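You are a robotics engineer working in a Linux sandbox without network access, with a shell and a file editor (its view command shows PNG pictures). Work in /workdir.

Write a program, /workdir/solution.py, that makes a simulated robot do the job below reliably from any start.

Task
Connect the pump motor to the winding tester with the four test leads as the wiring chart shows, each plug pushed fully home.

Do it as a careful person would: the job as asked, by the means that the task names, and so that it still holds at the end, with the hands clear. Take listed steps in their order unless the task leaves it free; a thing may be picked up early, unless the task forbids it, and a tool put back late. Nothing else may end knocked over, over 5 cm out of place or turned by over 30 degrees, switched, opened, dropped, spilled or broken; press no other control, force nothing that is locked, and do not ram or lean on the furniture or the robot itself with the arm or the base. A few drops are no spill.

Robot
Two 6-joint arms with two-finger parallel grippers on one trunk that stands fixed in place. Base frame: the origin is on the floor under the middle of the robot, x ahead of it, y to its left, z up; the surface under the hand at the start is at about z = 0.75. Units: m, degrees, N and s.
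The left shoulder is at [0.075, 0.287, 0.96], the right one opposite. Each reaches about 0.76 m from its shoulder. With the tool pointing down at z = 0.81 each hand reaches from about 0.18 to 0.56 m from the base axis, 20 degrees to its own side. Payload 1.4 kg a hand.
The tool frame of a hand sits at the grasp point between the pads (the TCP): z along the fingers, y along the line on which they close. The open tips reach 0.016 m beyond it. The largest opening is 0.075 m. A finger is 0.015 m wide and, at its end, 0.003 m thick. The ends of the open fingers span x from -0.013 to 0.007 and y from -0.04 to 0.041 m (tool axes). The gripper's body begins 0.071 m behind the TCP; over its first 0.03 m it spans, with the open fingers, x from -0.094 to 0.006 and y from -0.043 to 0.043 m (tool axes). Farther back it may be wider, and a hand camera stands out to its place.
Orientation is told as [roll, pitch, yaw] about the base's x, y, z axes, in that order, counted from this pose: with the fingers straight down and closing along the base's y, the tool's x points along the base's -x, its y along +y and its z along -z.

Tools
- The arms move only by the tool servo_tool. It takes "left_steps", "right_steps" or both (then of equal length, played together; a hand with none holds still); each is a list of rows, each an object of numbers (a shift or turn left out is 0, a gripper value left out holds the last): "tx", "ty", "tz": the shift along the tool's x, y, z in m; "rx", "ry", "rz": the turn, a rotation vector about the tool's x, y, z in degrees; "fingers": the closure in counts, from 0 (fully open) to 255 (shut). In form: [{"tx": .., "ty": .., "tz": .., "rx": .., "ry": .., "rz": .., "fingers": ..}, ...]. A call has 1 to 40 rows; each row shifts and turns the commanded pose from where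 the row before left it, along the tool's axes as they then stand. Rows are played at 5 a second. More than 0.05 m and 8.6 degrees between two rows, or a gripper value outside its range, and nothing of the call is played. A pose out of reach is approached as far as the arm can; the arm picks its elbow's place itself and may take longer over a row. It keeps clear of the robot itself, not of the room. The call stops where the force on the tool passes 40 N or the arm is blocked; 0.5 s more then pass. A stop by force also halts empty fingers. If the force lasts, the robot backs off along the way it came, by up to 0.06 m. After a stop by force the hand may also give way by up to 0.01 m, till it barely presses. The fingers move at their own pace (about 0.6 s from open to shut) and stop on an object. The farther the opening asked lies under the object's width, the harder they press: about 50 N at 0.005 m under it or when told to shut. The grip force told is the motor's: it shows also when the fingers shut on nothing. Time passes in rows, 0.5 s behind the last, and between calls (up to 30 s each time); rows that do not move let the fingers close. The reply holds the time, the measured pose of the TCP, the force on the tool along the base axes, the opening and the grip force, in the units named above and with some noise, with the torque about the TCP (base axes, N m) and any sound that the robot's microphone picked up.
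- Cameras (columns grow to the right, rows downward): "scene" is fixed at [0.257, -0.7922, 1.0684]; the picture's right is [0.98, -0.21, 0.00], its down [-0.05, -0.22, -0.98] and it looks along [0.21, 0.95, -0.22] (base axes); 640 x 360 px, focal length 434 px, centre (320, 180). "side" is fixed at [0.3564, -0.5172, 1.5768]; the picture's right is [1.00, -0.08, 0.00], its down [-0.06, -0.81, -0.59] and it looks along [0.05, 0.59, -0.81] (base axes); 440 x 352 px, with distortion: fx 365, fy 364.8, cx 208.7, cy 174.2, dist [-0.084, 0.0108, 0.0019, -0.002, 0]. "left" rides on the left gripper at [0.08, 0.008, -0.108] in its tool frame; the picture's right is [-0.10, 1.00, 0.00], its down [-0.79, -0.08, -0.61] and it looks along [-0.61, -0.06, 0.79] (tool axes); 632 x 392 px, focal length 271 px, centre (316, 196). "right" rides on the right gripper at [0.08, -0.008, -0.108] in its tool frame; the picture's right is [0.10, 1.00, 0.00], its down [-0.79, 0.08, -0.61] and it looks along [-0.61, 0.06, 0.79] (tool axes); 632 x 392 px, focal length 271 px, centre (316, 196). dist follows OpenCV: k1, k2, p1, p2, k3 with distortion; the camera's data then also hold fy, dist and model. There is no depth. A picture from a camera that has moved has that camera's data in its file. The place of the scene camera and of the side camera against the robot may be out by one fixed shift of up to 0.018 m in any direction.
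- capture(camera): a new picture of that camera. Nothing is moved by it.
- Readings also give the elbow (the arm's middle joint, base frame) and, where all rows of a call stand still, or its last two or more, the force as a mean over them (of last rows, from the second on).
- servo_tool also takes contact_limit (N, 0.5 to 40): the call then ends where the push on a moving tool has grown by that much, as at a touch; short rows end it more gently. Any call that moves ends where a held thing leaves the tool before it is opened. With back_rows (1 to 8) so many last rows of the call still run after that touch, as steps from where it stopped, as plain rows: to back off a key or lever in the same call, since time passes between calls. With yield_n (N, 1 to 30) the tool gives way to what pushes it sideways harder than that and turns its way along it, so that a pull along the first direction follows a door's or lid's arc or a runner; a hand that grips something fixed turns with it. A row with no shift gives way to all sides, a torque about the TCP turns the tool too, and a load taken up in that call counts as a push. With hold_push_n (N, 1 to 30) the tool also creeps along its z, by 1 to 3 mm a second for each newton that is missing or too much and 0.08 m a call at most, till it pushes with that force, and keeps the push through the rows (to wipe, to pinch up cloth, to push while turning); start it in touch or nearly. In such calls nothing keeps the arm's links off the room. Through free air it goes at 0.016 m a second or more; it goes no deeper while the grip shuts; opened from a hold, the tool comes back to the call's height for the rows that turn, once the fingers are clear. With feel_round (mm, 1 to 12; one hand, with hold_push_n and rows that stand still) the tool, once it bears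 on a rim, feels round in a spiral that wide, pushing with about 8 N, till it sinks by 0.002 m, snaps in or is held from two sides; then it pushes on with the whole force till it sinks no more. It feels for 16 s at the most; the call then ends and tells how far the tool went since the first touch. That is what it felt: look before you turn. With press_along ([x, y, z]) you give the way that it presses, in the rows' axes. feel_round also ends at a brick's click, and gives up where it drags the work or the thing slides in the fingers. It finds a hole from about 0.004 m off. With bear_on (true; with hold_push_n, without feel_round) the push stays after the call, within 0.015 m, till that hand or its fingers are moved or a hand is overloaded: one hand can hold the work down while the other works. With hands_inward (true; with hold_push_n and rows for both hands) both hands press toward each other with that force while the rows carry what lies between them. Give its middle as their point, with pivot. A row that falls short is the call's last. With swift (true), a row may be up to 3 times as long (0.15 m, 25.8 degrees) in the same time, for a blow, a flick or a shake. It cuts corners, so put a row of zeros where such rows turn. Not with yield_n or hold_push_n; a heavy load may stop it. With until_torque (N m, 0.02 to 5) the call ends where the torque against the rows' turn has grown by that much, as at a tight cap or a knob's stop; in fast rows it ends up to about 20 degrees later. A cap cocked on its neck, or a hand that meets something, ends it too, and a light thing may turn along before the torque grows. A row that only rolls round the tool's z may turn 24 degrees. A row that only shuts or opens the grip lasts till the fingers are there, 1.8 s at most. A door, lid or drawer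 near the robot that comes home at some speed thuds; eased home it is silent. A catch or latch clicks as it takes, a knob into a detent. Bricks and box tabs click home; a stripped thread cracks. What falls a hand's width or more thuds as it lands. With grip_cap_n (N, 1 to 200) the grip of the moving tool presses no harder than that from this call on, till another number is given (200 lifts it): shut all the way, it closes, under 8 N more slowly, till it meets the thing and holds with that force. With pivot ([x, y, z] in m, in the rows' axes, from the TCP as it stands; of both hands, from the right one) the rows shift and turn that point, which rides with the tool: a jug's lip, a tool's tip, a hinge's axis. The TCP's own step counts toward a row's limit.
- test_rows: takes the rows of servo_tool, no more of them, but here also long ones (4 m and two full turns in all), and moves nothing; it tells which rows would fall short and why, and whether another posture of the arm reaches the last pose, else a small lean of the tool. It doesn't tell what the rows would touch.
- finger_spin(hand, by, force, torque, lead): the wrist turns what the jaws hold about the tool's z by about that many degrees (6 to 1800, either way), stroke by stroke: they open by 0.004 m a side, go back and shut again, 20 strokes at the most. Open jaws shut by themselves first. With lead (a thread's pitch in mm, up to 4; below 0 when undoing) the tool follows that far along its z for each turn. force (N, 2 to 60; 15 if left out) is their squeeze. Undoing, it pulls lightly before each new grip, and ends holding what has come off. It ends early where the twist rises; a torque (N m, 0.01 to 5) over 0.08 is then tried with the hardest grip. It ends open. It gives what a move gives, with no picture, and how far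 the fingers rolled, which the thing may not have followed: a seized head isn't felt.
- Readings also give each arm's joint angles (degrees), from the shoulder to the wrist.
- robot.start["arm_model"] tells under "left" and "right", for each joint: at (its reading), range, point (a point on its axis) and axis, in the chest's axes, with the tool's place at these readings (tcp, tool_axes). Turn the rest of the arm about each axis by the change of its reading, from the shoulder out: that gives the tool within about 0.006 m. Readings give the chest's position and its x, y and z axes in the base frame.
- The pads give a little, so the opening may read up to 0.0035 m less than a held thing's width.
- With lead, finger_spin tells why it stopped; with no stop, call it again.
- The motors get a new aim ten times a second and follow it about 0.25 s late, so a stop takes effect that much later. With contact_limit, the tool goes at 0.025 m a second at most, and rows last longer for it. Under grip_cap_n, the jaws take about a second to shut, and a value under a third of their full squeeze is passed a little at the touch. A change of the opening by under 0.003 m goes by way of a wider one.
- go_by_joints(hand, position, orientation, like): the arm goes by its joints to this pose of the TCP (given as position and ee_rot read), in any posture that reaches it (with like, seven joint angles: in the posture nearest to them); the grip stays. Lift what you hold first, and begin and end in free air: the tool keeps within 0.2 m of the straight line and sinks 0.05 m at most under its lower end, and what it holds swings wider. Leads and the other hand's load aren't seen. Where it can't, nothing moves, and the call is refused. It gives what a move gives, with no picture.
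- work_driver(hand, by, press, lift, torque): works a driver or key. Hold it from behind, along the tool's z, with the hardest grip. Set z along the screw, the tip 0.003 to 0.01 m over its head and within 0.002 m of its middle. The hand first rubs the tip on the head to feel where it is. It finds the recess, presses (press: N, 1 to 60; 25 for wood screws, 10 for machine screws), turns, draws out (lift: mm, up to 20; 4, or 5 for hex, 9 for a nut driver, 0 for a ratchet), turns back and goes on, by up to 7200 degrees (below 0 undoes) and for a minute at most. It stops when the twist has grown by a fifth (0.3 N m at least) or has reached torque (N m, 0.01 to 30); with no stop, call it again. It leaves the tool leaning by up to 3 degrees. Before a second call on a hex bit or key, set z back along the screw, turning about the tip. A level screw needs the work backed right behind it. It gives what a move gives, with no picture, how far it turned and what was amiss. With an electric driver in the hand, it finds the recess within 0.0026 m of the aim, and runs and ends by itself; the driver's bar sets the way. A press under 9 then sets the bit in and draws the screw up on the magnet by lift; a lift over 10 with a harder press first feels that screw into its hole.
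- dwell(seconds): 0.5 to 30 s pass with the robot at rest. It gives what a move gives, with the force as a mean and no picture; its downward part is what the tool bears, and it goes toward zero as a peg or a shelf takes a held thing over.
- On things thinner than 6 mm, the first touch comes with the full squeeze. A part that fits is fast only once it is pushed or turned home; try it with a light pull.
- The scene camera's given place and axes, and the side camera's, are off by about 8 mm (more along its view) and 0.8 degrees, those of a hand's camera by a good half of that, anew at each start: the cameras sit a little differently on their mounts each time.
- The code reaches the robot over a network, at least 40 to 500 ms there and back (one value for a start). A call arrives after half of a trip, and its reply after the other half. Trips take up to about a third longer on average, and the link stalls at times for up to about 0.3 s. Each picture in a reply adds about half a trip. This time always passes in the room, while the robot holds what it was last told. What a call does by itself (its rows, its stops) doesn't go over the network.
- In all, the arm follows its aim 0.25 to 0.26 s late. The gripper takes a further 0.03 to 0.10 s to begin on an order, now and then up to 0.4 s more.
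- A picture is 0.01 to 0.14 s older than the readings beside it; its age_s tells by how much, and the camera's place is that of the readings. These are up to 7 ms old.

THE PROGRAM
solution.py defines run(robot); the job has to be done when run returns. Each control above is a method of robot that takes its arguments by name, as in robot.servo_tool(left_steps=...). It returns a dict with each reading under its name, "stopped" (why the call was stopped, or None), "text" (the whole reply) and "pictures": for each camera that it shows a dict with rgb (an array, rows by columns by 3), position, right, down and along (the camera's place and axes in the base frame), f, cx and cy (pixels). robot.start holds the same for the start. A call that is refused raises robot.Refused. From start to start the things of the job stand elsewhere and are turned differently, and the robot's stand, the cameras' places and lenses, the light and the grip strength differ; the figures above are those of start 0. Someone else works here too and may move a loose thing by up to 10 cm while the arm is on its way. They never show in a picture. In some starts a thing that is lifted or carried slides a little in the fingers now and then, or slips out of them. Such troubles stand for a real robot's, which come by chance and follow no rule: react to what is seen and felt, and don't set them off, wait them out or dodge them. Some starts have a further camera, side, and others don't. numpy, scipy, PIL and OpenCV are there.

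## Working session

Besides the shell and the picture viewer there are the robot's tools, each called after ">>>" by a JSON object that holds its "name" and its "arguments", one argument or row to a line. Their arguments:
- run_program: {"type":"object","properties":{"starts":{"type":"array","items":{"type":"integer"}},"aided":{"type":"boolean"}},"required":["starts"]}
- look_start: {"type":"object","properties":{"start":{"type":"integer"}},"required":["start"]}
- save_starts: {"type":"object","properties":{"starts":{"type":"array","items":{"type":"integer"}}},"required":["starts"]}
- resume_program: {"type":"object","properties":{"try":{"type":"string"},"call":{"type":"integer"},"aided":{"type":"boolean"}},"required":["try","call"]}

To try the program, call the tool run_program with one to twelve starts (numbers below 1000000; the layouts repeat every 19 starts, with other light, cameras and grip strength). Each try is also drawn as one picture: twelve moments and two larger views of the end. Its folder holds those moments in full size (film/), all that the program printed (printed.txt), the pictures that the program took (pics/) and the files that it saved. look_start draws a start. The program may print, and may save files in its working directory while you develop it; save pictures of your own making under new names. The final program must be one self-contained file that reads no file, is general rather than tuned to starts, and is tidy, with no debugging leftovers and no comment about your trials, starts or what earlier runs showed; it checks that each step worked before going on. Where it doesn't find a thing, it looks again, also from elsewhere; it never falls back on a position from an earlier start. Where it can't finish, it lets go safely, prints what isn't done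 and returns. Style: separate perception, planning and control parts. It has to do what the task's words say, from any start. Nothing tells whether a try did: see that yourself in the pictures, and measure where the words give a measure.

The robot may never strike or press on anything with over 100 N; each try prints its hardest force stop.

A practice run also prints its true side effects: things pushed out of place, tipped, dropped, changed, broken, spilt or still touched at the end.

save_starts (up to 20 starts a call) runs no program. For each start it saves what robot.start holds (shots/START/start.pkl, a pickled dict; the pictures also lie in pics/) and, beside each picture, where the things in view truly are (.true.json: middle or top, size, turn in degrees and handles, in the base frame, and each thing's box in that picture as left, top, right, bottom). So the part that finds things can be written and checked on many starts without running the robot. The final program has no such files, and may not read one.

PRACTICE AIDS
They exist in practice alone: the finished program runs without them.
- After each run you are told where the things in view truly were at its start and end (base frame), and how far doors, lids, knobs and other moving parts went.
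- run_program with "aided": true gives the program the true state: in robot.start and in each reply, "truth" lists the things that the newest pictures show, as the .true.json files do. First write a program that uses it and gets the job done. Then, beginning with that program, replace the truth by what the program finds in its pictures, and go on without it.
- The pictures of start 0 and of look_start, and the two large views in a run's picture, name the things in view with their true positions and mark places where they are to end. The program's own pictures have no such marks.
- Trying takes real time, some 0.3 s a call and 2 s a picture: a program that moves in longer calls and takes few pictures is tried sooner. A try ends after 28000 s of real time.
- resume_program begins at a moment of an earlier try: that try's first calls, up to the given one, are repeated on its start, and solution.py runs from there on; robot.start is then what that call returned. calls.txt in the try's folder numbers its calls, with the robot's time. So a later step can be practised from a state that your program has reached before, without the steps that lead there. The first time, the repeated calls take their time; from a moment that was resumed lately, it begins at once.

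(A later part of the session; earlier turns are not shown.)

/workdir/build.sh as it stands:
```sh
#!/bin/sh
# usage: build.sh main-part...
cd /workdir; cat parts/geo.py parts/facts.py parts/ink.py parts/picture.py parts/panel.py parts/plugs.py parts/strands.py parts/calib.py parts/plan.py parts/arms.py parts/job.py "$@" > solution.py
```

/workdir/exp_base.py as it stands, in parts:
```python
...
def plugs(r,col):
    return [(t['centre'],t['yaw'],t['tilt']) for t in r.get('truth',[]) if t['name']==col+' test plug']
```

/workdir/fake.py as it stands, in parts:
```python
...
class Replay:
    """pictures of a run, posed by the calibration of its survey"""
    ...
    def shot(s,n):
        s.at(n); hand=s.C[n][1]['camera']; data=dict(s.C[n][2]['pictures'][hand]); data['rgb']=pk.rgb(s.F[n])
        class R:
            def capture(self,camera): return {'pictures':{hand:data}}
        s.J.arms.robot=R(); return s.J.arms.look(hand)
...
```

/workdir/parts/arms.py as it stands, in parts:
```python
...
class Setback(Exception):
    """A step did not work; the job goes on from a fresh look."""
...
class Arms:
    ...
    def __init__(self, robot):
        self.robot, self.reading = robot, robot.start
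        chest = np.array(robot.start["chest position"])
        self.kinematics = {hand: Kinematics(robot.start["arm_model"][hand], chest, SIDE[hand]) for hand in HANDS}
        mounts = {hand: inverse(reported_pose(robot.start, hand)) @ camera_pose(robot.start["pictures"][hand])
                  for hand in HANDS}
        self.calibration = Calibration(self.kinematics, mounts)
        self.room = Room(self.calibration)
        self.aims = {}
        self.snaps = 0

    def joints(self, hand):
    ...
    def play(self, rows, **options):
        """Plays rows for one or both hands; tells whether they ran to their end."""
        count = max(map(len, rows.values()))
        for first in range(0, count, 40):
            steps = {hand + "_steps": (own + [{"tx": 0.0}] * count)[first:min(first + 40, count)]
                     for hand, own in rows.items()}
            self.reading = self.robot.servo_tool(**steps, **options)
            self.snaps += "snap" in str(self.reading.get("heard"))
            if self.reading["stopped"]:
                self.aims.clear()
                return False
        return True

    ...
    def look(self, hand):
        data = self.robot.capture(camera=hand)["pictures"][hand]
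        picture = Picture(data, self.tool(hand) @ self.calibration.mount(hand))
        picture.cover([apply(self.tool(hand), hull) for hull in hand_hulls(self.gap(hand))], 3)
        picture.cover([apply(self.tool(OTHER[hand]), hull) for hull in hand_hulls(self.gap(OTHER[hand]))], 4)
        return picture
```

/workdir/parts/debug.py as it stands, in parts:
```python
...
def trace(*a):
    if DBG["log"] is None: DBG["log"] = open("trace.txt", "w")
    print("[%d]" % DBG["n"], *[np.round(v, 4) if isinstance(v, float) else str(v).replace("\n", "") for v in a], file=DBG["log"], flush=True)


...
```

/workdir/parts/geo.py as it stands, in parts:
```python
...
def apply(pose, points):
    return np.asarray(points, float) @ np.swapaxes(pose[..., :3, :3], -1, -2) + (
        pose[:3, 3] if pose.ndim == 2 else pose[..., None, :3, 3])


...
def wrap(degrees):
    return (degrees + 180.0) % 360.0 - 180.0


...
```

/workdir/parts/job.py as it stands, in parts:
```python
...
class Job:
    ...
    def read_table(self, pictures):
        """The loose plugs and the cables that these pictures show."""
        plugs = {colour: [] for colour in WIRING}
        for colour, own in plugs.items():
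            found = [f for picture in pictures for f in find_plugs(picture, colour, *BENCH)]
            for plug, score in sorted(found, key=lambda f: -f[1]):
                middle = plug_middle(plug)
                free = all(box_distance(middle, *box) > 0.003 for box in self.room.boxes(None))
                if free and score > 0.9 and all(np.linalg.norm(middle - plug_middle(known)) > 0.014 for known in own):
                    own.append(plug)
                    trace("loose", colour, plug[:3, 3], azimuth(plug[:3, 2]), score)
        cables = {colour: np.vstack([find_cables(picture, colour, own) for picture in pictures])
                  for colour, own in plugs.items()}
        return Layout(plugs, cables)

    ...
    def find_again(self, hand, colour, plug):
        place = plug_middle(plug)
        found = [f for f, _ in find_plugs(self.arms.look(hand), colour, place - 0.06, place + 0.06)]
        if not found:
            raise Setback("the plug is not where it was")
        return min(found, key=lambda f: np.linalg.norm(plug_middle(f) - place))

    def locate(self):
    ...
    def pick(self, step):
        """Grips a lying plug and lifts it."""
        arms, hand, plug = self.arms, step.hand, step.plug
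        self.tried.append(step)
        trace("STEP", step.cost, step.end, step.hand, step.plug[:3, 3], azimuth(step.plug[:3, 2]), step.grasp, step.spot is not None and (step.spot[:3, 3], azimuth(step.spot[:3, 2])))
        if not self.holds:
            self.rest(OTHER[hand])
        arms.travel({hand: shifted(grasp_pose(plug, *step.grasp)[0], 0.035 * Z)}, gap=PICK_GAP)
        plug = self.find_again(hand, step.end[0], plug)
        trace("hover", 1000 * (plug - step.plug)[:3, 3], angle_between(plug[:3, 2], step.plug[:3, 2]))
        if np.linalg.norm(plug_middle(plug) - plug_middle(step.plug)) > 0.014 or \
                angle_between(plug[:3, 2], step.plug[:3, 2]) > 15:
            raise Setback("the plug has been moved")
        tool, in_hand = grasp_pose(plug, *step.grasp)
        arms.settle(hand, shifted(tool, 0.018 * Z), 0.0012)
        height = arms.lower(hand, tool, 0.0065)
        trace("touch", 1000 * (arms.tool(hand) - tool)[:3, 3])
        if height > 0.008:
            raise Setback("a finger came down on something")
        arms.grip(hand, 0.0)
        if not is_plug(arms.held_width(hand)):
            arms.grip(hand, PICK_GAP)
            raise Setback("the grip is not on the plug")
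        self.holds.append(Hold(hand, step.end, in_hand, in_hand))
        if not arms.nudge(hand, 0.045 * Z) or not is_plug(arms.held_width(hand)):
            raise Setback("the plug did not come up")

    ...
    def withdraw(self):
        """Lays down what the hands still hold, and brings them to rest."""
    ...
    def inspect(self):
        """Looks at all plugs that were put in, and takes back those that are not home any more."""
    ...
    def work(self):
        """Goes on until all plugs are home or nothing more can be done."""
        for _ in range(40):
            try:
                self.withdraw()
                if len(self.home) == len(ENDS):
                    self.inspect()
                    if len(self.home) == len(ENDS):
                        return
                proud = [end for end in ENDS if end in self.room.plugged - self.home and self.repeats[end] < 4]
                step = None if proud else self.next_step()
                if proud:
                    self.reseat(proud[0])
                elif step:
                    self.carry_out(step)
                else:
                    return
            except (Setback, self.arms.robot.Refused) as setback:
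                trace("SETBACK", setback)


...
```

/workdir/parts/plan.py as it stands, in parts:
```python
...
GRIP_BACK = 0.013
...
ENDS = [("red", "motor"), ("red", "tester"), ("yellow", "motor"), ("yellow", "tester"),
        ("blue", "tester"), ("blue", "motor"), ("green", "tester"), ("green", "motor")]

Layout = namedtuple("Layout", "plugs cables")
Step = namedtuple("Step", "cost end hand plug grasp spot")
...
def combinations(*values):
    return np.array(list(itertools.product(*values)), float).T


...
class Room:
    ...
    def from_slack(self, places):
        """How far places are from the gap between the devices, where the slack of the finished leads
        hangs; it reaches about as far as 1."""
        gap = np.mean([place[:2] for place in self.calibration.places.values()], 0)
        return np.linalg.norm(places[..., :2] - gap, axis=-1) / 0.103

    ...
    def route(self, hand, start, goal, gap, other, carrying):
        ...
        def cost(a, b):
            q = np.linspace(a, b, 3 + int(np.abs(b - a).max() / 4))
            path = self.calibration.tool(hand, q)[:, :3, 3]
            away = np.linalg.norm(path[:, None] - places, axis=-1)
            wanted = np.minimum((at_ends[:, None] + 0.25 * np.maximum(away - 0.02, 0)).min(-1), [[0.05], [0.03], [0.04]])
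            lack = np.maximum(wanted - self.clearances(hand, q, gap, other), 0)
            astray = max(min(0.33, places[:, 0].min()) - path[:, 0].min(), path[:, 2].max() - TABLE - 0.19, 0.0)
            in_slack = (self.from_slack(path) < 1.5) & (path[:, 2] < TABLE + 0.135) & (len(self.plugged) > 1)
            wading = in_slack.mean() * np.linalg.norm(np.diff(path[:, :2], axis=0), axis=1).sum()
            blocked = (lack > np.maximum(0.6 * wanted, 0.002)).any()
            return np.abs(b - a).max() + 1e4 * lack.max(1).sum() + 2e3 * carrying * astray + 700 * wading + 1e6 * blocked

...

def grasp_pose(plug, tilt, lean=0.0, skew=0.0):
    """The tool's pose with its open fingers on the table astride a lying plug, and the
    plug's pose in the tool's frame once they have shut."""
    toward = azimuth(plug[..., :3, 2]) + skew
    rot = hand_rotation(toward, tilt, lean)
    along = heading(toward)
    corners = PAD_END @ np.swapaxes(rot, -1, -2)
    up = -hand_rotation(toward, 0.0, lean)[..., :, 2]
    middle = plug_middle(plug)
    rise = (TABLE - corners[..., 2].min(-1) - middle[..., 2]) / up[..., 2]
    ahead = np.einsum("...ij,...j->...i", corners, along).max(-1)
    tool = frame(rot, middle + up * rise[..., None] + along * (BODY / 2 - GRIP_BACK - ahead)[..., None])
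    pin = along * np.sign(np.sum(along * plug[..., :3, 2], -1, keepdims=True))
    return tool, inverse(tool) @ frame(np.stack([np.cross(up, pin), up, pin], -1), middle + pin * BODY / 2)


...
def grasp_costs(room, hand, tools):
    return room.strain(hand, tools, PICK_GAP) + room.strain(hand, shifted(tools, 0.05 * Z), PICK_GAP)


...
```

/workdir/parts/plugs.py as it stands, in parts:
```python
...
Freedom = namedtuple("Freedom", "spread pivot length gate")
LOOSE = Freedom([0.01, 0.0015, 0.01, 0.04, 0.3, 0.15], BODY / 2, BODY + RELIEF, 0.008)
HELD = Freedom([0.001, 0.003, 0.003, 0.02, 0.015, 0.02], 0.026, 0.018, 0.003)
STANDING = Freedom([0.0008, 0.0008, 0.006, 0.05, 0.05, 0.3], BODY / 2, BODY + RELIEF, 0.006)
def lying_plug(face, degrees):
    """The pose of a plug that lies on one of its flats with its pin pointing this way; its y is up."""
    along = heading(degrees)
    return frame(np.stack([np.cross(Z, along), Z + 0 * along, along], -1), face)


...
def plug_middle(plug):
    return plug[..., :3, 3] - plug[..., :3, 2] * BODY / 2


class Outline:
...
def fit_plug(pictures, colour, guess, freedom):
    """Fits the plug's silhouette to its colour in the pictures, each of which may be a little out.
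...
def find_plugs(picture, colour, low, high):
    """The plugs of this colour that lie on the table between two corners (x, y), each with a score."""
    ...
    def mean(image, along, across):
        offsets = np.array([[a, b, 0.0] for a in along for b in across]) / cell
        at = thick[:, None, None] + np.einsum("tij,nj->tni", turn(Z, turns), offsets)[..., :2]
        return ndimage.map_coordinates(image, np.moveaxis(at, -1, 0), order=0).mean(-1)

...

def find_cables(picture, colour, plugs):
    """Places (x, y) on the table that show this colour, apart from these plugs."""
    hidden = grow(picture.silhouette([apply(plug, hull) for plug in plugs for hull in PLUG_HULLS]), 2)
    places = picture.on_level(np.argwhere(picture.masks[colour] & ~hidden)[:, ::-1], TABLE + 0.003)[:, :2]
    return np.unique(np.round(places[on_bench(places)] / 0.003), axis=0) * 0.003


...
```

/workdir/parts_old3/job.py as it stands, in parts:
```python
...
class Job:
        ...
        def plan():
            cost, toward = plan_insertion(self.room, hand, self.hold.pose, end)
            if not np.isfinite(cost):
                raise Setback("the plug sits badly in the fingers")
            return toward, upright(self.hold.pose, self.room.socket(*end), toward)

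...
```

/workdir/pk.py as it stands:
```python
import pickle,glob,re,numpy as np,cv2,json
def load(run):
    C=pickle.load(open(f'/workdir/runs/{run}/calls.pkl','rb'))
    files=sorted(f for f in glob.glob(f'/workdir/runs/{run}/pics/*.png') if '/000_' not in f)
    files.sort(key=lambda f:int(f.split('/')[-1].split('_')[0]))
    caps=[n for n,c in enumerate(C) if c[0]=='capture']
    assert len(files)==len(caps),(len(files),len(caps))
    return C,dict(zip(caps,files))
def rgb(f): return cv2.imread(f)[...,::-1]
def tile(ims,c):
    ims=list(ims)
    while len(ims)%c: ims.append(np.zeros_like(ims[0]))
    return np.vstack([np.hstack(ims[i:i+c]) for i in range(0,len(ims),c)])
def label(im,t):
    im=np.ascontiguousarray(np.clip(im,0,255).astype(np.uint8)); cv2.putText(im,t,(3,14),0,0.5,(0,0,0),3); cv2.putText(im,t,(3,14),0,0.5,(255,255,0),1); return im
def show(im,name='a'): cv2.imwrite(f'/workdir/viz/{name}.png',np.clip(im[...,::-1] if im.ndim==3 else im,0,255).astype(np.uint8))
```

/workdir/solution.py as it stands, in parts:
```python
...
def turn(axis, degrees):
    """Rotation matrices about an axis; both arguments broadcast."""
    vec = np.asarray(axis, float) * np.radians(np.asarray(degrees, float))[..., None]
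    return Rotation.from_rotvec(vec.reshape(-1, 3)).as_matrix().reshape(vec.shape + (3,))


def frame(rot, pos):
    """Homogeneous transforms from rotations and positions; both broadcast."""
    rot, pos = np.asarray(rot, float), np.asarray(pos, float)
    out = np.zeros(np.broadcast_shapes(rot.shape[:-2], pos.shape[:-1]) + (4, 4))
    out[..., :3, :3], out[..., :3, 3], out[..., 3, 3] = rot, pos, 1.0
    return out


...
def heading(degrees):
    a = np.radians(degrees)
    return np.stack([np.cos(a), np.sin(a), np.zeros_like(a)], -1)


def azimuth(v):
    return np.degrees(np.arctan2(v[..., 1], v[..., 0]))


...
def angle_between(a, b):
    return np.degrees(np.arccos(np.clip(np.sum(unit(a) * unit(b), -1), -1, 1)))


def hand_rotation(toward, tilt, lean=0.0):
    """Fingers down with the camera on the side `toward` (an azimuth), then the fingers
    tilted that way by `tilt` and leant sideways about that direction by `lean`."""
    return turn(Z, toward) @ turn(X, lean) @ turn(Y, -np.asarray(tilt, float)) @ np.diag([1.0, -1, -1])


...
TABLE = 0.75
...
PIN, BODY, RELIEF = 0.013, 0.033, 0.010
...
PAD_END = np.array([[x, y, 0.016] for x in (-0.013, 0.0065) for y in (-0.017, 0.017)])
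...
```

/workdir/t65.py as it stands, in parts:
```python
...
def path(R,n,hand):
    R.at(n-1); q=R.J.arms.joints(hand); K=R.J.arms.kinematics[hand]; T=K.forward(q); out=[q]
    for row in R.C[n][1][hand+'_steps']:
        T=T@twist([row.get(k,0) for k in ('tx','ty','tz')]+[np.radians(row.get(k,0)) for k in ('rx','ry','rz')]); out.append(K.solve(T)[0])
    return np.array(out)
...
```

```bash
cd /workdir; cp solution.py sol_018.py; rm -rf parts_old8; cp -r parts parts_old8; python3 - <<'E'
def sub(f,a,b):
    s=open(f).read(); assert s.count(a)==1,(f,a,s.count(a)); open(f,'w').write(s.replace(a,b))
sub('parts/plugs.py','''HELD = Freedom(''','''PROPPED = Freedom([0.004, 0.004, 0.004, 0.3, 0.3, 0.15], BODY / 2, BODY + RELIEF, 0.008)
HELD = Freedom(''')
sub('parts/plugs.py','''def find_cables(''','''def find_incline(pictures, colour, plug):
    """By how many degrees a loose plug's pin points down because its cable props up its rear end.
    It counts as lying flat unless three pictures agree on more."""
    fitted, seen = fit_plug(pictures, colour, plug, PROPPED)
    incline = np.degrees(np.arcsin(-fitted[2, 2]))
    return incline if 8 < incline < 32 and (seen.prod(1) > 0.6).sum() >= 3 else 0.0


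def find_cables(''')
sub('parts/plan.py','''Layout = namedtuple("Layout", "plugs cables")''','''Layout = namedtuple("Layout", "plugs cables pictures")''')
sub('parts/plan.py','''def grasp_pose(plug, tilt, lean=0.0, skew=0.0):
    """The tool's pose with its open fingers on the table astride a lying plug, and the
    plug's pose in the tool's frame once they have shut."""
    toward = azimuth(plug[..., :3, 2]) + skew
    rot = hand_rotation(toward, tilt, lean)
    along = heading(toward)
    corners = PAD_END @ np.swapaxes(rot, -1, -2)
    up = -hand_rotation(toward, 0.0, lean)[..., :, 2]
    middle = plug_middle(plug)
    rise = (TABLE - corners[..., 2].min(-1) - middle[..., 2]) / up[..., 2]
    ahead = np.einsum("...ij,...j->...i", corners, along).max(-1)
    tool = frame(rot, middle + up * rise[..., None] + along * (BODY / 2 - GRIP_BACK - ahead)[..., None])
''','''def grasp_pose(plug, tilt, lean=0.0, skew=0.0, incline=0.0):
    """The tool's pose with its open fingers on the table astride a lying plug, which may be propped up
    by `incline`, and the plug's pose in the tool's frame once they have shut."""
    toward = azimuth(plug[..., :3, 2])
    level = turn(heading(toward + 90), incline) @ hand_rotation(toward + skew, 0.0, lean)
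    along, up, rot = level[..., 0], -level[..., 2], level @ turn(Y, tilt)
    corners = PAD_END @ np.swapaxes(rot, -1, -2)
    ahead = np.einsum("...ij,...j->...i", corners, along).max(-1)
    middle = plug_middle(plug) + BODY / 2 * np.sin(np.radians(incline)) * Z
    on_axis = middle + along * (BODY / 2 - GRIP_BACK - ahead)[..., None]
    tool = frame(rot, on_axis + up * ((TABLE - corners[..., 2].min(-1) - on_axis[..., 2]) / up[..., 2])[..., None])
''')
sub('parts/plan.py','''            in_slack = (self.from_slack(path) < 1.5) & (path[:, 2] < TABLE + 0.135) & (len(self.plugged) > 1)
            wading = in_slack.mean() * np.linalg''','''            in_slack = len(self.plugged) > 1 and (self.from_slack(path) < 1.5) & (path[:, 2] < TABLE + 0.135)
            wading = np.mean(in_slack) * np.linalg''')
sub('parts/job.py','return Layout(plugs, cables)','return Layout(plugs, cables, pictures)')
sub('parts/job.py','''        place = plug_middle(plug)
        found = [f for f, _ in find_plugs(self.arms.look(hand), colour, place - 0.06, place + 0.06)]
        if not found:
            raise Setback("the plug is not where it was")
        return min(found, key=lambda f: np.linalg.norm(plug_middle(f) - place))
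''','''        """A loose plug's pose from close by, and its incline."""
        picture, place = self.arms.look(hand), plug_middle(plug)
        for found, _ in find_plugs(picture, colour, place - 0.06, place + 0.06):
            if np.linalg.norm(plug_middle(found) - place) < 0.014:
                incline = find_incline([picture, *self.layout.pictures], colour, found)
                trace("hover", 1000 * (found - plug)[:3, 3], incline, angle_between(found[:3, 2], plug[:3, 2]))
                if angle_between(found[:3, 2], plug[:3, 2]) < 15 + incline:
                    return found, incline
        raise Setback("the plug is not where it was")
''')
sub('parts/job.py','''        plug = self.find_again(hand, step.end[0], plug)
        trace("hover", 1000 * (plug - step.plug)[:3, 3], angle_between(plug[:3, 2], step.plug[:3, 2]))
        if np.linalg.norm(plug_middle(plug) - plug_middle(step.plug)) > 0.014 or \\
                angle_between(plug[:3, 2], step.plug[:3, 2]) > 15:
            raise Setback("the plug has been moved")
        tool, in_hand = grasp_pose(plug, *step.grasp)
''','''        plug, incline = self.find_again(hand, step.end[0], plug)
        tool, in_hand = grasp_pose(plug, *step.grasp, incline)
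        if incline and not np.isfinite(grasp_costs(self.room, hand, tool[None])[0]):
            raise Setback("the plug cannot be gripped as it lies")
''')
sub('parts/arms.py','''        self.snaps = 0
''','''        self.snaps, self.popped = 0, False
''')
sub('parts/arms.py','''            self.snaps += "snap" in str(self.reading.get("heard"))
''','''            self.snaps += "snap" in str(self.reading.get("heard"))
            self.popped |= "pop" in str(self.reading.get("heard"))
''')
sub('parts/job.py','''        for _ in range(40):
            try:
                self.withdraw()
                if len(self.home) == len(ENDS):
                    self.inspect()
                    if len(self.home) == len(ENDS):
                        return
''','''        for _ in range(70):
            try:
                self.withdraw()
                if self.arms.popped or len(self.home) == len(ENDS):
                    self.arms.popped = False
                    self.inspect()
                    if len(self.home) == len(ENDS):
                        return
''')
sub('parts/job.py','''        """Goes on until all plugs are home or nothing more can be done."""''','''        """Goes on until all plugs are home or nothing more can be done. They are inspected at the end,
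        and whenever one was heard to pop out."""''')
sub('parts/job.py','''except (Setback, self.arms.robot.Refused) as setback:''','''except (Setback, self.arms.robot.Refused, np.linalg.LinAlgError) as setback:''')
E
./build.sh parts/debug.py; cat > t70.py <<'E'
import numpy as np, solution as N, sol_018 as O
rng=np.random.default_rng(0)
p=N.lying_plug([0.4,0.1,N.LYING],37.0)
g=N.combinations((-30,0,33),(-10,0,10),(-16,0,180,195))
for a,b in zip(N.grasp_pose(p,*g),O.grasp_pose(p,*g)): print(np.abs(a-b).max())
ps=N.lying_plug(rng.random((5,3))*[1,1,0]+[0,0,N.LYING],rng.random(5)*360)
for a,b in zip(N.grasp_pose(ps,33,0.0,12),O.grasp_pose(ps,33,0.0,12)): print(np.abs(a-b).max())
for inc in (0,10,21):
  for sk in (0,180):
    t,h=N.grasp_pose(p,33,0,sk,inc); print(inc,sk,t[:3,3],t[:3,2],h[:3,3]*1000,h[:3,2],(t@h)[:3,2],N.plug_middle(t@h))
E
python3 t70.py
```

```text
5.551115123125783e-17
2.220446049250313e-16
3.469446951953614e-18
3.3306690738754696e-16
0 0 [0.3783 0.0837 0.7705] [ 0.435   0.3278 -0.8387] [15.1586  0.     26.536 ] [ 0.8387 -0.      0.5446] [ 0.7986  0.6018 -0.    ] [0.3868 0.0901 0.7565]
0 180 [0.3953 0.0965 0.7705] [-0.435  -0.3278 -0.8387] [-12.5176   0.       8.5629] [-0.8387 -0.     -0.5446] [ 0.7986  0.6018 -0.    ] [0.3868 0.0901 0.7565]
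10 0 [0.3796 0.0847 0.7698] [ 0.3121  0.2351 -0.9205] [18.0322  0.     22.111 ] [0.8387 0.     0.5446] [ 0.7865  0.5927 -0.1736] [0.3868 0.0901 0.7594]
10 180 [0.397  0.0978 0.7706] [-0.5447 -0.4104 -0.7314] [-12.1128   0.       7.9397] [-0.8387 -0.     -0.5446] [ 0.7865  0.5927 -0.1736] [0.3868 0.0901 0.7594]
21 0 [0.3795 0.0846 0.7684] [ 0.166   0.1251 -0.9781] [21.5474  0.     16.6981] [0.8387 0.     0.5446] [ 0.7456  0.5618 -0.3584] [0.3868 0.0901 0.7624]
21 180 [0.3982 0.0987 0.7699] [-0.6461 -0.4869 -0.5878] [-11.5035   0.       7.0013] [-0.8387  0.     -0.5446] [ 0.7456  0.5618 -0.3584] [0.3868 0.0901 0.7624]
```

```bash
cd /workdir; cat > t71.py <<'E'
from fake import *
D=pickle.load(open('inc.pkl','rb'))
R=None; res=[]
for run,end,hand,looks,n,p,az,true,centre in D:
    if R is None or R.run!=run: R=Replay(run)
    H=R.shot(n); plug=lying_plug(p,az); place=plug_middle(plug)
    found=[f for f,_ in find_plugs(H,end[0],place-0.06,place+0.06) if np.linalg.norm(plug_middle(f)-place)<0.014]
    if not found: print(run,n,'not found',true); continue
    P=[H]+[R.shot(k) for k in looks]
    f,seen=fit_plug(P,end[0],found[0],PROPPED); raw=np.degrees(np.arcsin(-f[2,2]))
    i=find_incline(P,end[0],found[0]); res.append((true,raw,i))
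    if true>6 or raw>7:
        tool,inh=grasp_pose(found[0],33,0,0,i); c=apply(tool@inh,[0,0,-0.010])
        print(run,n,len(found),true,round(raw),round(i),seen.prod(1).round(2),(1000*(c-centre)).round(),'head',round(wrap(azimuth(f[:3,2])-azimuth(found[0][:3,2]))),flush=True)
res=np.array(res); print(len(res),((res[:,0]>9)&(res[:,2]==0)).sum(),((res[:,0]<5)&(res[:,2]>0)).sum())
E
timeout 570 python3 t71.py
```

```text
013_start113 305 2 23 21 21 [0.9  0.92 0.9 ] [ 6. -8.  2.] head 6
013_start119 148 not found 19
013_start119 155 1 19 20 20 [0.99 0.99 0.88] [ 7. -5.  0.] head 0
013_start119 171 not found 21
013_start119 326 not found 21
013_start119 333 not found 21
013_start119 340 1 20 23 23 [0.99 0.97 0.87] [ 9. -4.  2.] head 0
013_start119 393 1 50 1 0 [0.89 0.55 0.08] [ 19.  -9. -10.] head -4
013_start120 159 1 7 9 9 [1. 1. 1.] [-10.   3.   1.] head 0
013_start120 594 1 0 26 26 [0.87 0.95 0.67] [-9.  4.  3.] head 1
013_start122 431 1 18 19 19 [0.82 0.77 0.78] [ 5. 10. -1.] head 0
013_start122 453 not found 23
013_start122 460 not found 23
013_start122 473 not found 23
013_start122 486 not found 23
013_start122 506 1 23 22 22 [0.71 0.61 0.7 ] [8. 7. 3.] head -1
013_start122 513 not found 23
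016_start131 235 1 18 20 20 [0.99 0.98 0.96] [-12.  -6.   2.] head -2
016_start131 327 1 0 9 9 [0.61 0.76 0.98] [-20.  -4.   3.] head -1
016_start138 80 1 13 11 11 [1.   1.   0.99] [ 2. -3.  2.] head -1
016_start139 159 not found 22
016_start139 166 not found 22
016_start139 173 1 14 18 18 [0.99 0.96 0.91] [-9.  0.  2.] head 1
016_start139 347 1 10 22 22 [0.99 0.99 0.97] [-14.  -1.   1.] head 1
016_start141 165 1 -11 17 0 [0.99 0.47 0.26] [-5.  7. -4.] head 1
016_start141 172 1 -11 20 0 [0.79 0.27 0.67] [-3.  5. -4.] head 0
016_start141 247 1 17 19 19 [0.99 0.97 0.98] [-2.  6.  2.] head 2
016_start141 334 1 21 18 18 [0.99 0.96 0.97] [6. 9. 0.] head 0
017_start124 99 1 22 23 23 [0.99 0.99 0.99] [-5.  3.  2.] head -4
017_start124 306 1 7 3 0 [0.93 0.95] [-6. -5.  0.] head 1
017_start131 95 1 14 14 14 [0.96 0.97 0.95] [-11.  -8.   1.] head -2
017_start131 257 1 21 20 20 [0.99 0.98 0.98] [-10.  -7.   1.] head -2
017_start131 264 1 21 21 21 [0.94 0.96 0.98] [-10.  -6.   1.] head -2
017_start131 303 1 13 13 13 [0.99 0.98 0.98] [-12.  -7.   1.] head -1
017_start131 535 1 19 19 19 [0.98 0.95 0.91] [ -4. -10.   2.] head 2
017_start131 542 1 19 19 19 [0.99 0.97 0.84] [ -4. -10.   2.] head 2
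017_start131 564 not found 19
017_start131 586 not found 19
017_start131 626 1 17 16 16 [0.98 0.97 0.93] [-4. -7.  1.] head 1
017_start138 143 1 21 20 20 [0.98 0.88 0.86] [ 3. -8.  1.] head 1
017_start138 308 1 0 13 13 [0.96 1.   0.96] [ 2. -4.  3.] head -7
017_start138 379 1 12 10 10 [0.88 0.82 0.89] [-6. -7.  1.] head -1
017_start138 457 1 7 7 0 [0.99 0.86 0.91] [-2. -7. -1.] head 1
017_start138 521 1 25 26 26 [0.99 0.95 0.92] [ 2. -6.  1.] head 2
017_start138 528 1 26 26 26 [0.98 0.94 0.9 ] [ 2. -5.  1.] head 3
017_start138 567 1 14 15 15 [0.99 0.91 0.8 ] [ 3. -5.  1.] head -1
017_start139 151 1 24 22 22 [1.   0.96 0.86] [-8. -2.  1.] head -1
017_start160 40 2 0 10 0 [0.94 0.82 0.51] [-3.  8.  3.] head -5
017_start160 132 1 0 16 0 [0.91 0.8  0.3 ] [-8. 11.  2.] head 0
017_start160 139 1 0 16 0 [0.93 0.85 0.44] [-8. 10.  1.] head -1
017_start160 190 1 8 9 9 [0.98 0.99 0.9 ] [-4.  3. -0.] head 0
017_start160 410 1 21 22 22 [0.96 0.89 0.89] [6. 9. 1.] head 0
017_start160 417 1 21 24 24 [0.94 0.88 0.86] [7. 9. 1.] head 0
018_start161 154 not found 0
018_start161 172 not found 0
018_start161 237 1 0 21 0 [0.67 0.99] [-3. 12.  1.] head -13
018_start166 111 1 19 -5 0 [0.99 0.83 0.98] [-3. -1. -2.] head 0
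018_start167 212 1 0 14 14 [0.96 0.98 0.98] [3. 1. 4.] head -6
506 2 4
```

>>> {"name": "run_program", "arguments": {
  "starts": [171,176,177,178,179,181,185,187,188,195,207,180],
  "aided": true
}}

```text
start 171: the program ran to its end; ended at 571 s after 356 calls; force stops 0; side effects: none; picture: runs/019_start171/film.png
truly, at the start (base frame, m): red test lead middle [0.283, 0.211, 0.749]; red test plug middle [0.314, 0.049, 0.757], turned -162.0 degrees; red test plug middle [0.355, 0.062, 0.756], turned -162.0 degrees; blue test lead middle [0.351, -0.291, 0.753]; blue test plug middle [0.309, -0.131, 0.756], turned 7.0 degrees; blue test plug middle [0.353, -0.126, 0.756], turned 7.0 degrees; yellow test lead middle [0.437, 0.253, 0.753]; yellow test plug middle [0.417, 0.088, 0.756], turned -179.0 degrees; yellow test plug middle [0.461, 0.089, 0.756], turned -179.0 degrees; green test lead middle [0.402, -0.188, 0.753]; green test plug middle [0.404, -0.021, 0.756], turned -30.0 degrees; green test plug middle [0.442, -0.043, 0.756], turned -30.0 degrees
truly, at the end (base frame, m): red test lead middle [0.545, 0.086, 0.821]; red test plug middle [0.552, 0.18, 0.808], turned 126.0 degrees; red test plug middle [0.559, -0.04, 0.816], turned 91.0 degrees; blue test lead middle [0.554, 0.048, 0.833]; blue test plug middle [0.559, -0.08, 0.816], turned 92.0 degrees; blue test plug middle [0.552, 0.26, 0.81], turned 88.0 degrees; yellow test lead middle [0.539, 0.034, 0.817]; yellow test plug middle [0.552, 0.14, 0.808], turned 91.0 degrees; yellow test plug middle [0.559, -0.119, 0.816], turned 93.0 degrees; green test lead middle [0.553, 0.012, 0.832]; green test plug middle [0.559, -0.16, 0.816], turned 80.0 degrees; green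 test plug middle [0.552, 0.22, 0.808], turned 86.0 degrees

start 176: the program ran to its end; ended at 679 s after 398 calls; force stops 0; side effects: none; picture: runs/019_start176/film.png
truly, at the start (base frame, m): red test lead middle [0.357, 0.303, 0.753]; red test plug middle [0.31, 0.143, 0.756], turned 171.0 degrees; red test plug middle [0.351, 0.139, 0.756], turned 175.0 degrees; blue test lead middle [0.444, -0.227, 0.753]; blue test plug middle [0.427, -0.063, 0.756], turned -2.0 degrees; blue test plug middle [0.471, -0.064, 0.756], turned -2.0 degrees; yellow test lead middle [0.389, 0.269, 0.754]; yellow test plug middle [0.394, 0.103, 0.756], turned -171.0 degrees; yellow test plug middle [0.437, 0.111, 0.756], turned -169.0 degrees; green test lead middle [0.422, -0.157, 0.753]; green test plug middle [0.4, 0.008, 0.756], turned -1.0 degrees; green test plug middle [0.444, 0.008, 0.756], turned -1.0 degrees
truly, at the end (base frame, m): red test lead middle [0.53, 0.148, 0.82]; red test plug middle [0.552, 0.23, 0.808], turned 91.0 degrees; red test plug middle [0.559, 0.01, 0.816], turned -151.0 degrees; blue test lead middle [0.519, 0.116, 0.832]; blue test plug middle [0.552, 0.31, 0.808], turned 119.0 degrees; blue test plug middle [0.559, -0.03, 0.816], turned 88.0 degrees; yellow test lead middle [0.519, 0.087, 0.819]; yellow test plug middle [0.552, 0.19, 0.808], turned 95.0 degrees; yellow test plug middle [0.559, -0.07, 0.816], turned 146.0 degrees; green test lead middle [0.552, 0.044, 0.853]; green test plug middle [0.559, -0.11, 0.816], turned 145.0 degrees; green test plug middle [0.552, 0.27, 0.808], turned 2.0 degrees

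start 177: the program ran to its end; ended at 565 s after 322 calls; force stops 0; side effects: none; picture: runs/019_start177/film.png
truly, at the start (base frame, m): red test lead middle [0.345, 0.127, 0.753]; red test plug middle [0.277, -0.022, 0.756], turned 162.0 degrees; red test plug middle [0.316, -0.034, 0.756], turned 177.0 degrees; blue test lead middle [0.273, -0.284, 0.752]; blue test plug middle [0.265, -0.119, 0.756], turned -5.0 degrees; blue test plug middle [0.309, -0.123, 0.756], turned -5.0 degrees; yellow test lead middle [0.392, 0.12, 0.753]; yellow test plug middle [0.363, -0.043, 0.756], turned 174.0 degrees; yellow test plug middle [0.406, -0.044, 0.756], turned 177.0 degrees; green test lead middle [0.38, -0.302, 0.753]; green test plug middle [0.363, -0.137, 0.756], turned -2.0 degrees; green test plug middle [0.407, -0.138, 0.756], turned -2.0 degrees
truly, at the end (base frame, m): red test lead middle [0.489, -0.031, 0.831]; red test plug middle [0.502, 0.08, 0.808], turned -32.0 degrees; red test plug middle [0.509, -0.14, 0.816], turned -28.0 degrees; blue test lead middle [0.472, -0.039, 0.822]; blue test plug middle [0.502, 0.159, 0.808], turned 147.0 degrees; blue test plug middle [0.509, -0.18, 0.816], turned 87.0 degrees; yellow test lead middle [0.476, -0.043, 0.816]; yellow test plug middle [0.509, -0.22, 0.816], turned 131.0 degrees; yellow test plug middle [0.502, 0.04, 0.808], turned 148.0 degrees; green test lead middle [0.478, -0.094, 0.843]; green test plug middle [0.502, 0.12, 0.808], turned 149.0 degrees; green test plug middle [0.509, -0.26, 0.816], turned 88.0 degrees

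start 178: the program ran to its end; ended at 610 s after 339 calls; force stops 1, the hardest at 40 N; side effects: none; picture: runs/019_start178/film.png
truly, at the start (base frame, m): red test lead middle [0.329, 0.217, 0.752]; red test plug middle [0.315, 0.052, 0.756], turned -177.0 degrees; red test plug middle [0.359, 0.055, 0.756], turned -177.0 degrees; blue test lead middle [0.376, -0.286, 0.753]; blue test plug middle [0.323, -0.13, 0.756], turned 11.0 degrees; blue test plug middle [0.366, -0.121, 0.756], turned 11.0 degrees; yellow test lead middle [0.425, 0.322, 0.753]; yellow test plug middle [0.39, 0.16, 0.756], turned 175.0 degrees; yellow test plug middle [0.433, 0.156, 0.756], turned 175.0 degrees; green test lead middle [0.466, -0.114, 0.753]; green test plug middle [0.44, 0.034, 0.756], turned 24.0 degrees; green test plug middle [0.48, 0.052, 0.756], turned 24.0 degrees
truly, at the end (base frame, m): red test lead middle [0.529, 0.092, 0.816]; red test plug middle [0.559, -0.04, 0.816], turned 29.0 degrees; red test plug middle [0.552, 0.18, 0.808], turned 94.0 degrees; blue test lead middle [0.547, 0.044, 0.834]; blue test plug middle [0.559, -0.08, 0.816], turned 90.0 degrees; blue test plug middle [0.552, 0.26, 0.808], turned 26.0 degrees; yellow test lead middle [0.528, 0.058, 0.819]; yellow test plug middle [0.559, -0.12, 0.816], turned 33.0 degrees; yellow test plug middle [0.552, 0.14, 0.808], turned 89.0 degrees; green test lead middle [0.529, 0.009, 0.827]; green test plug middle [0.552, 0.22, 0.808], turned 93.0 degrees; green test plug middle [0.559, -0.16, 0.816], turned 89.0 degrees

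start 179: the program ran to its end; ended at 1071 s after 524 calls; force stops 0; side effects: none; picture: runs/019_start179/film.png
truly, at the start (base frame, m): red test lead middle [0.329, 0.122, 0.754]; red test plug middle [0.266, -0.03, 0.756], turned 171.0 degrees; red test plug middle [0.308, -0.043, 0.756], turned 164.0 degrees; blue test lead middle [0.31, -0.278, 0.753]; blue test plug middle [0.262, -0.12, 0.756], turned 8.0 degrees; blue test plug middle [0.306, -0.113, 0.756], turned 8.0 degrees; yellow test lead middle [0.296, 0.125, 0.753]; yellow test plug middle [0.367, -0.024, 0.757], turned -144.0 degrees; yellow test plug middle [0.41, 0.003, 0.757], turned -146.0 degrees; green test lead middle [0.333, -0.406, 0.753]; green test plug middle [0.357, -0.241, 0.757], turned -15.0 degrees; green test plug middle [0.399, -0.254, 0.756], turned -16.0 degrees
truly, at the end (base frame, m): red test lead middle [0.486, 0.025, 0.838]; red test plug middle [0.509, -0.14, 0.816], turned -152.0 degrees; red test plug middle [0.502, 0.08, 0.808], turned 88.0 degrees; blue test lead middle [0.478, -0.018, 0.813]; blue test plug middle [0.509, -0.18, 0.816], turned -62.0 degrees; blue test plug middle [0.502, 0.16, 0.808], turned 9.0 degrees; yellow test lead middle [0.491, -0.072, 0.822]; yellow test plug middle [0.502, 0.04, 0.808], turned 121.0 degrees; yellow test plug middle [0.509, -0.22, 0.816], turned 14.0 degrees; green test lead middle [0.488, -0.052, 0.835]; green test plug middle [0.509, -0.26, 0.816], turned -119.0 degrees; green test plug middle [0.502, 0.12, 0.808], turned -154.0 degrees

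start 181: the program ran to its end; ended at 644 s after 351 calls; force stops 0; side effects: none; picture: runs/019_start181/film.png
truly, at the start (base frame, m): red test lead middle [0.35, 0.187, 0.753]; red test plug middle [0.315, 0.025, 0.756], turned 176.0 degrees; red test plug middle [0.359, 0.022, 0.756], turned 176.0 degrees; blue test lead middle [0.379, -0.371, 0.754]; blue test plug middle [0.371, -0.211, 0.757], turned -6.0 degrees; blue test plug middle [0.41, -0.205, 0.757], turned -12.0 degrees; yellow test lead middle [0.405, 0.056, 0.753]; yellow test plug middle [0.324, -0.084, 0.756], turned 148.0 degrees; yellow test plug middle [0.361, -0.107, 0.756], turned 148.0 degrees; green test lead middle [0.388, -0.275, 0.753]; green test plug middle [0.427, -0.116, 0.756], turned -16.0 degrees; green test plug middle [0.469, -0.129, 0.756], turned -18.0 degrees
truly, at the end (base frame, m): red test lead middle [0.525, 0.006, 0.816]; red test plug middle [0.559, -0.14, 0.816], turned 36.0 degrees; red test plug middle [0.552, 0.08, 0.808], turned 91.0 degrees; blue test lead middle [0.531, -0.043, 0.825]; blue test plug middle [0.559, -0.18, 0.816], turned -90.0 degrees; blue test plug middle [0.552, 0.16, 0.808], turned -21.0 degrees; yellow test lead middle [0.544, -0.062, 0.823]; yellow test plug middle [0.552, 0.04, 0.808], turned 92.0 degrees; yellow test plug middle [0.559, -0.22, 0.816], turned 119.0 degrees; green test lead middle [0.536, -0.08, 0.848]; green test plug middle [0.559, -0.26, 0.816], turned 88.0 degrees; green test plug middle [0.552, 0.12, 0.808], turned 1.0 degrees

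start 185: the program ran to its end; ended at 825 s after 472 calls; force stops 0; side effects: none; picture: runs/019_start185/film.png
truly, at the start (base frame, m): red test lead middle [0.361, 0.249, 0.753]; red test plug middle [0.375, 0.104, 0.756], turned 171.0 degrees; red test plug middle [0.418, 0.097, 0.756], turned 171.0 degrees; blue test lead middle [0.348, -0.139, 0.753]; blue test plug middle [0.319, 0.027, 0.756], turned 3.0 degrees; blue test plug middle [0.364, 0.023, 0.756], turned -4.0 degrees; yellow test lead middle [0.452, 0.332, 0.753]; yellow test plug middle [0.393, 0.177, 0.756], turned 167.0 degrees; yellow test plug middle [0.436, 0.166, 0.756], turned 167.0 degrees; green test lead middle [0.41, -0.188, 0.753]; green test plug middle [0.431, -0.026, 0.756], turned -12.0 degrees; green test plug middle [0.475, -0.034, 0.756], turned -20.0 degrees
truly, at the end (base frame, m): red test lead middle [0.524, 0.145, 0.81]; red test plug middle [0.552, 0.23, 0.808], turned 93.0 degrees; red test plug middle [0.559, 0.01, 0.816], turned 89.0 degrees; blue test lead middle [0.538, 0.119, 0.824]; blue test plug middle [0.559, -0.03, 0.816], turned 88.0 degrees; blue test plug middle [0.552, 0.31, 0.808], turned 91.0 degrees; yellow test lead middle [0.613, 0.061, 0.833]; yellow test plug middle [0.559, -0.07, 0.816], turned 90.0 degrees; yellow test plug middle [0.552, 0.19, 0.808], turned 37.0 degrees; green test lead middle [0.549, 0.069, 0.841]; green test plug middle [0.559, -0.11, 0.816], turned 88.0 degrees; green test plug middle [0.552, 0.27, 0.808], turned 59.0 degrees

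start 187: the program ran to its end; ended at 930 s after 543 calls; force stops 0; side effects: none; picture: runs/019_start187/film.png
truly, at the start (base frame, m): red test lead middle [0.396, 0.214, 0.754]; red test plug middle [0.319, 0.071, 0.756], turned 173.0 degrees; red test plug middle [0.365, 0.05, 0.757], turned 163.0 degrees; blue test lead middle [0.389, -0.308, 0.753]; blue test plug middle [0.328, -0.154, 0.756], turned 14.0 degrees; blue test plug middle [0.371, -0.144, 0.756], turned 11.0 degrees; yellow test lead middle [0.373, 0.21, 0.754]; yellow test plug middle [0.413, 0.047, 0.756], turned -157.0 degrees; yellow test plug middle [0.452, 0.067, 0.757], turned -158.0 degrees; green test lead middle [0.445, -0.313, 0.753]; green test plug middle [0.42, -0.151, 0.756], turned 10.0 degrees; green test plug middle [0.464, -0.148, 0.756], turned 0.0 degrees
truly, at the end (base frame, m): red test lead middle [0.566, -0.008, 0.836]; red test plug middle [0.552, 0.13, 0.808], turned -18.0 degrees; red test plug middle [0.559, -0.09, 0.816], turned 32.0 degrees; blue test lead middle [0.586, 0.031, 0.858]; blue test plug middle [0.559, -0.13, 0.816], turned 147.0 degrees; blue test plug middle [0.552, 0.21, 0.808], turned 92.0 degrees; yellow test lead middle [0.519, -0.03, 0.826]; yellow test plug middle [0.559, -0.17, 0.816], turned -167.0 degrees; yellow test plug middle [0.552, 0.09, 0.808], turned 121.0 degrees; green test lead middle [0.547, -0.016, 0.839]; green test plug middle [0.552, 0.17, 0.808], turned -140.0 degrees; green test plug middle [0.559, -0.21, 0.816], turned 88.0 degrees

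start 188: the program ran to its end; ended at 899 s after 474 calls; force stops 0; side effects: none; picture: runs/019_start188/film.png
truly, at the start (base frame, m): red test lead middle [0.393, 0.163, 0.753]; red test plug middle [0.318, 0.016, 0.756], turned 161.0 degrees; red test plug middle [0.359, 0.001, 0.756], turned 161.0 degrees; blue test lead middle [0.277, -0.339, 0.744]; blue test plug middle [0.327, -0.182, 0.756], turned -26.0 degrees; blue test plug middle [0.367, -0.201, 0.756], turned -26.0 degrees; yellow test lead middle [0.35, 0.083, 0.753]; yellow test plug middle [0.315, -0.074, 0.756], turned 173.0 degrees; yellow test plug middle [0.358, -0.079, 0.756], turned 173.0 degrees; green test lead middle [0.417, -0.233, 0.753]; green test plug middle [0.405, -0.066, 0.756], turned -15.0 degrees; green test plug middle [0.447, -0.077, 0.756], turned -15.0 degrees
truly, at the end (base frame, m): red test lead middle [0.554, -0.017, 0.823]; red test plug middle [0.552, 0.08, 0.808], turned 93.0 degrees; red test plug middle [0.559, -0.14, 0.816], turned 92.0 degrees; blue test lead middle [0.533, -0.037, 0.821]; blue test plug middle [0.552, 0.16, 0.808], turned 156.0 degrees; blue test plug middle [0.559, -0.18, 0.816], turned 88.0 degrees; yellow test lead middle [0.559, -0.04, 0.838]; yellow test plug middle [0.559, -0.22, 0.816], turned 92.0 degrees; yellow test plug middle [0.552, 0.04, 0.808], turned -177.0 degrees; green test lead middle [0.533, -0.095, 0.831]; green test plug middle [0.552, 0.12, 0.808], turned 88.0 degrees; green test plug middle [0.559, -0.26, 0.816], turned 89.0 degrees

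start 195: the program ran to its end; ended at 971 s after 540 calls; force stops 1, the hardest at 43 N; side effects: none; picture: runs/019_start195/film.png
truly, at the start (base frame, m): red test lead middle [0.357, 0.303, 0.753]; red test plug middle [0.31, 0.143, 0.756], turned 171.0 degrees; red test plug middle [0.351, 0.139, 0.756], turned 175.0 degrees; blue test lead middle [0.444, -0.227, 0.753]; blue test plug middle [0.427, -0.063, 0.756], turned -2.0 degrees; blue test plug middle [0.471, -0.064, 0.756], turned -2.0 degrees; yellow test lead middle [0.389, 0.269, 0.754]; yellow test plug middle [0.394, 0.103, 0.756], turned -171.0 degrees; yellow test plug middle [0.437, 0.111, 0.756], turned -169.0 degrees; green test lead middle [0.422, -0.157, 0.753]; green test plug middle [0.4, 0.008, 0.756], turned -1.0 degrees; green test plug middle [0.444, 0.008, 0.756], turned -1.0 degrees
truly, at the end (base frame, m): red test lead middle [0.537, 0.126, 0.821]; red test plug middle [0.559, 0.01, 0.816], turned 37.0 degrees; red test plug middle [0.552, 0.23, 0.808], turned 90.0 degrees; blue test lead middle [0.528, 0.119, 0.822]; blue test plug middle [0.552, 0.31, 0.808], turned 119.0 degrees; blue test plug middle [0.559, -0.03, 0.816], turned 90.0 degrees; yellow test lead middle [0.56, 0.069, 0.814]; yellow test plug middle [0.552, 0.19, 0.808], turned 72.0 degrees; yellow test plug middle [0.559, -0.07, 0.816], turned -146.0 degrees; green test lead middle [0.555, 0.049, 0.848]; green test plug middle [0.559, -0.11, 0.816], turned 146.0 degrees; green test plug middle [0.552, 0.27, 0.808], turned -63.0 degrees

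start 207: the program ran to its end; ended at 638 s after 347 calls; force stops 0; side effects: none; picture: runs/019_start207/film.png
truly, at the start (base frame, m): red test lead middle [0.393, 0.163, 0.753]; red test plug middle [0.318, 0.016, 0.756], turned 161.0 degrees; red test plug middle [0.359, 0.001, 0.756], turned 161.0 degrees; blue test lead middle [0.277, -0.339, 0.744]; blue test plug middle [0.327, -0.182, 0.756], turned -26.0 degrees; blue test plug middle [0.367, -0.201, 0.756], turned -26.0 degrees; yellow test lead middle [0.35, 0.084, 0.753]; yellow test plug middle [0.315, -0.073, 0.756], turned 173.0 degrees; yellow test plug middle [0.358, -0.079, 0.756], turned 173.0 degrees; green test lead middle [0.417, -0.233, 0.753]; green test plug middle [0.405, -0.065, 0.756], turned -15.0 degrees; green test plug middle [0.447, -0.077, 0.756], turned -15.0 degrees
truly, at the end (base frame, m): red test lead middle [0.581, -0.047, 0.827]; red test plug middle [0.552, 0.08, 0.808], turned -4.0 degrees; red test plug middle [0.559, -0.14, 0.816], turned 62.0 degrees; blue test lead middle [0.544, -0.034, 0.829]; blue test plug middle [0.552, 0.16, 0.808], turned -153.0 degrees; blue test plug middle [0.559, -0.18, 0.816], turned 88.0 degrees; yellow test lead middle [0.519, -0.065, 0.815]; yellow test plug middle [0.552, 0.04, 0.808], turned 91.0 degrees; yellow test plug middle [0.559, -0.22, 0.816], turned 139.0 degrees; green test lead middle [0.55, -0.093, 0.837]; green test plug middle [0.559, -0.26, 0.816], turned 90.0 degrees; green test plug middle [0.552, 0.12, 0.808], turned 96.0 degrees

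start 180: the program ran to its end; ended at 875 s after 490 calls; force stops 1, the hardest at 40 N; side effects: none; picture: runs/019_start180/film.png
truly, at the start (base frame, m): red test lead middle [0.37, 0.274, 0.753]; red test plug middle [0.326, 0.114, 0.756], turned 172.0 degrees; red test plug middle [0.369, 0.108, 0.756], turned 172.0 degrees; blue test lead middle [0.437, -0.113, 0.753]; blue test plug middle [0.416, 0.05, 0.756], turned 2.0 degrees; blue test plug middle [0.459, 0.052, 0.756], turned 2.0 degrees; yellow test lead middle [0.446, 0.301, 0.753]; yellow test plug middle [0.411, 0.139, 0.756], turned 175.0 degrees; yellow test plug middle [0.455, 0.136, 0.756], turned 175.0 degrees; green test lead middle [0.491, -0.221, 0.753]; green test plug middle [0.429, -0.067, 0.756], turned 12.0 degrees; green test plug middle [0.472, -0.057, 0.756], turned 14.0 degrees
truly, at the end (base frame, m): red test lead middle [0.531, 0.102, 0.818]; red test plug middle [0.559, -0.04, 0.816], turned 28.0 degrees; red test plug middle [0.552, 0.18, 0.808], turned 90.0 degrees; blue test lead middle [0.522, 0.069, 0.822]; blue test plug middle [0.559, -0.08, 0.816], turned 89.0 degrees; blue test plug middle [0.552, 0.26, 0.808], turned -96.0 degrees; yellow test lead middle [0.529, 0.066, 0.819]; yellow test plug middle [0.559, -0.12, 0.816], turned 33.0 degrees; yellow test plug middle [0.552, 0.14, 0.808], turned 88.0 degrees; green test lead middle [0.535, 0.011, 0.826]; green test plug middle [0.552, 0.22, 0.808], turned -38.0 degrees; green test plug middle [0.559, -0.16, 0.816], turned 89.0 degrees
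```

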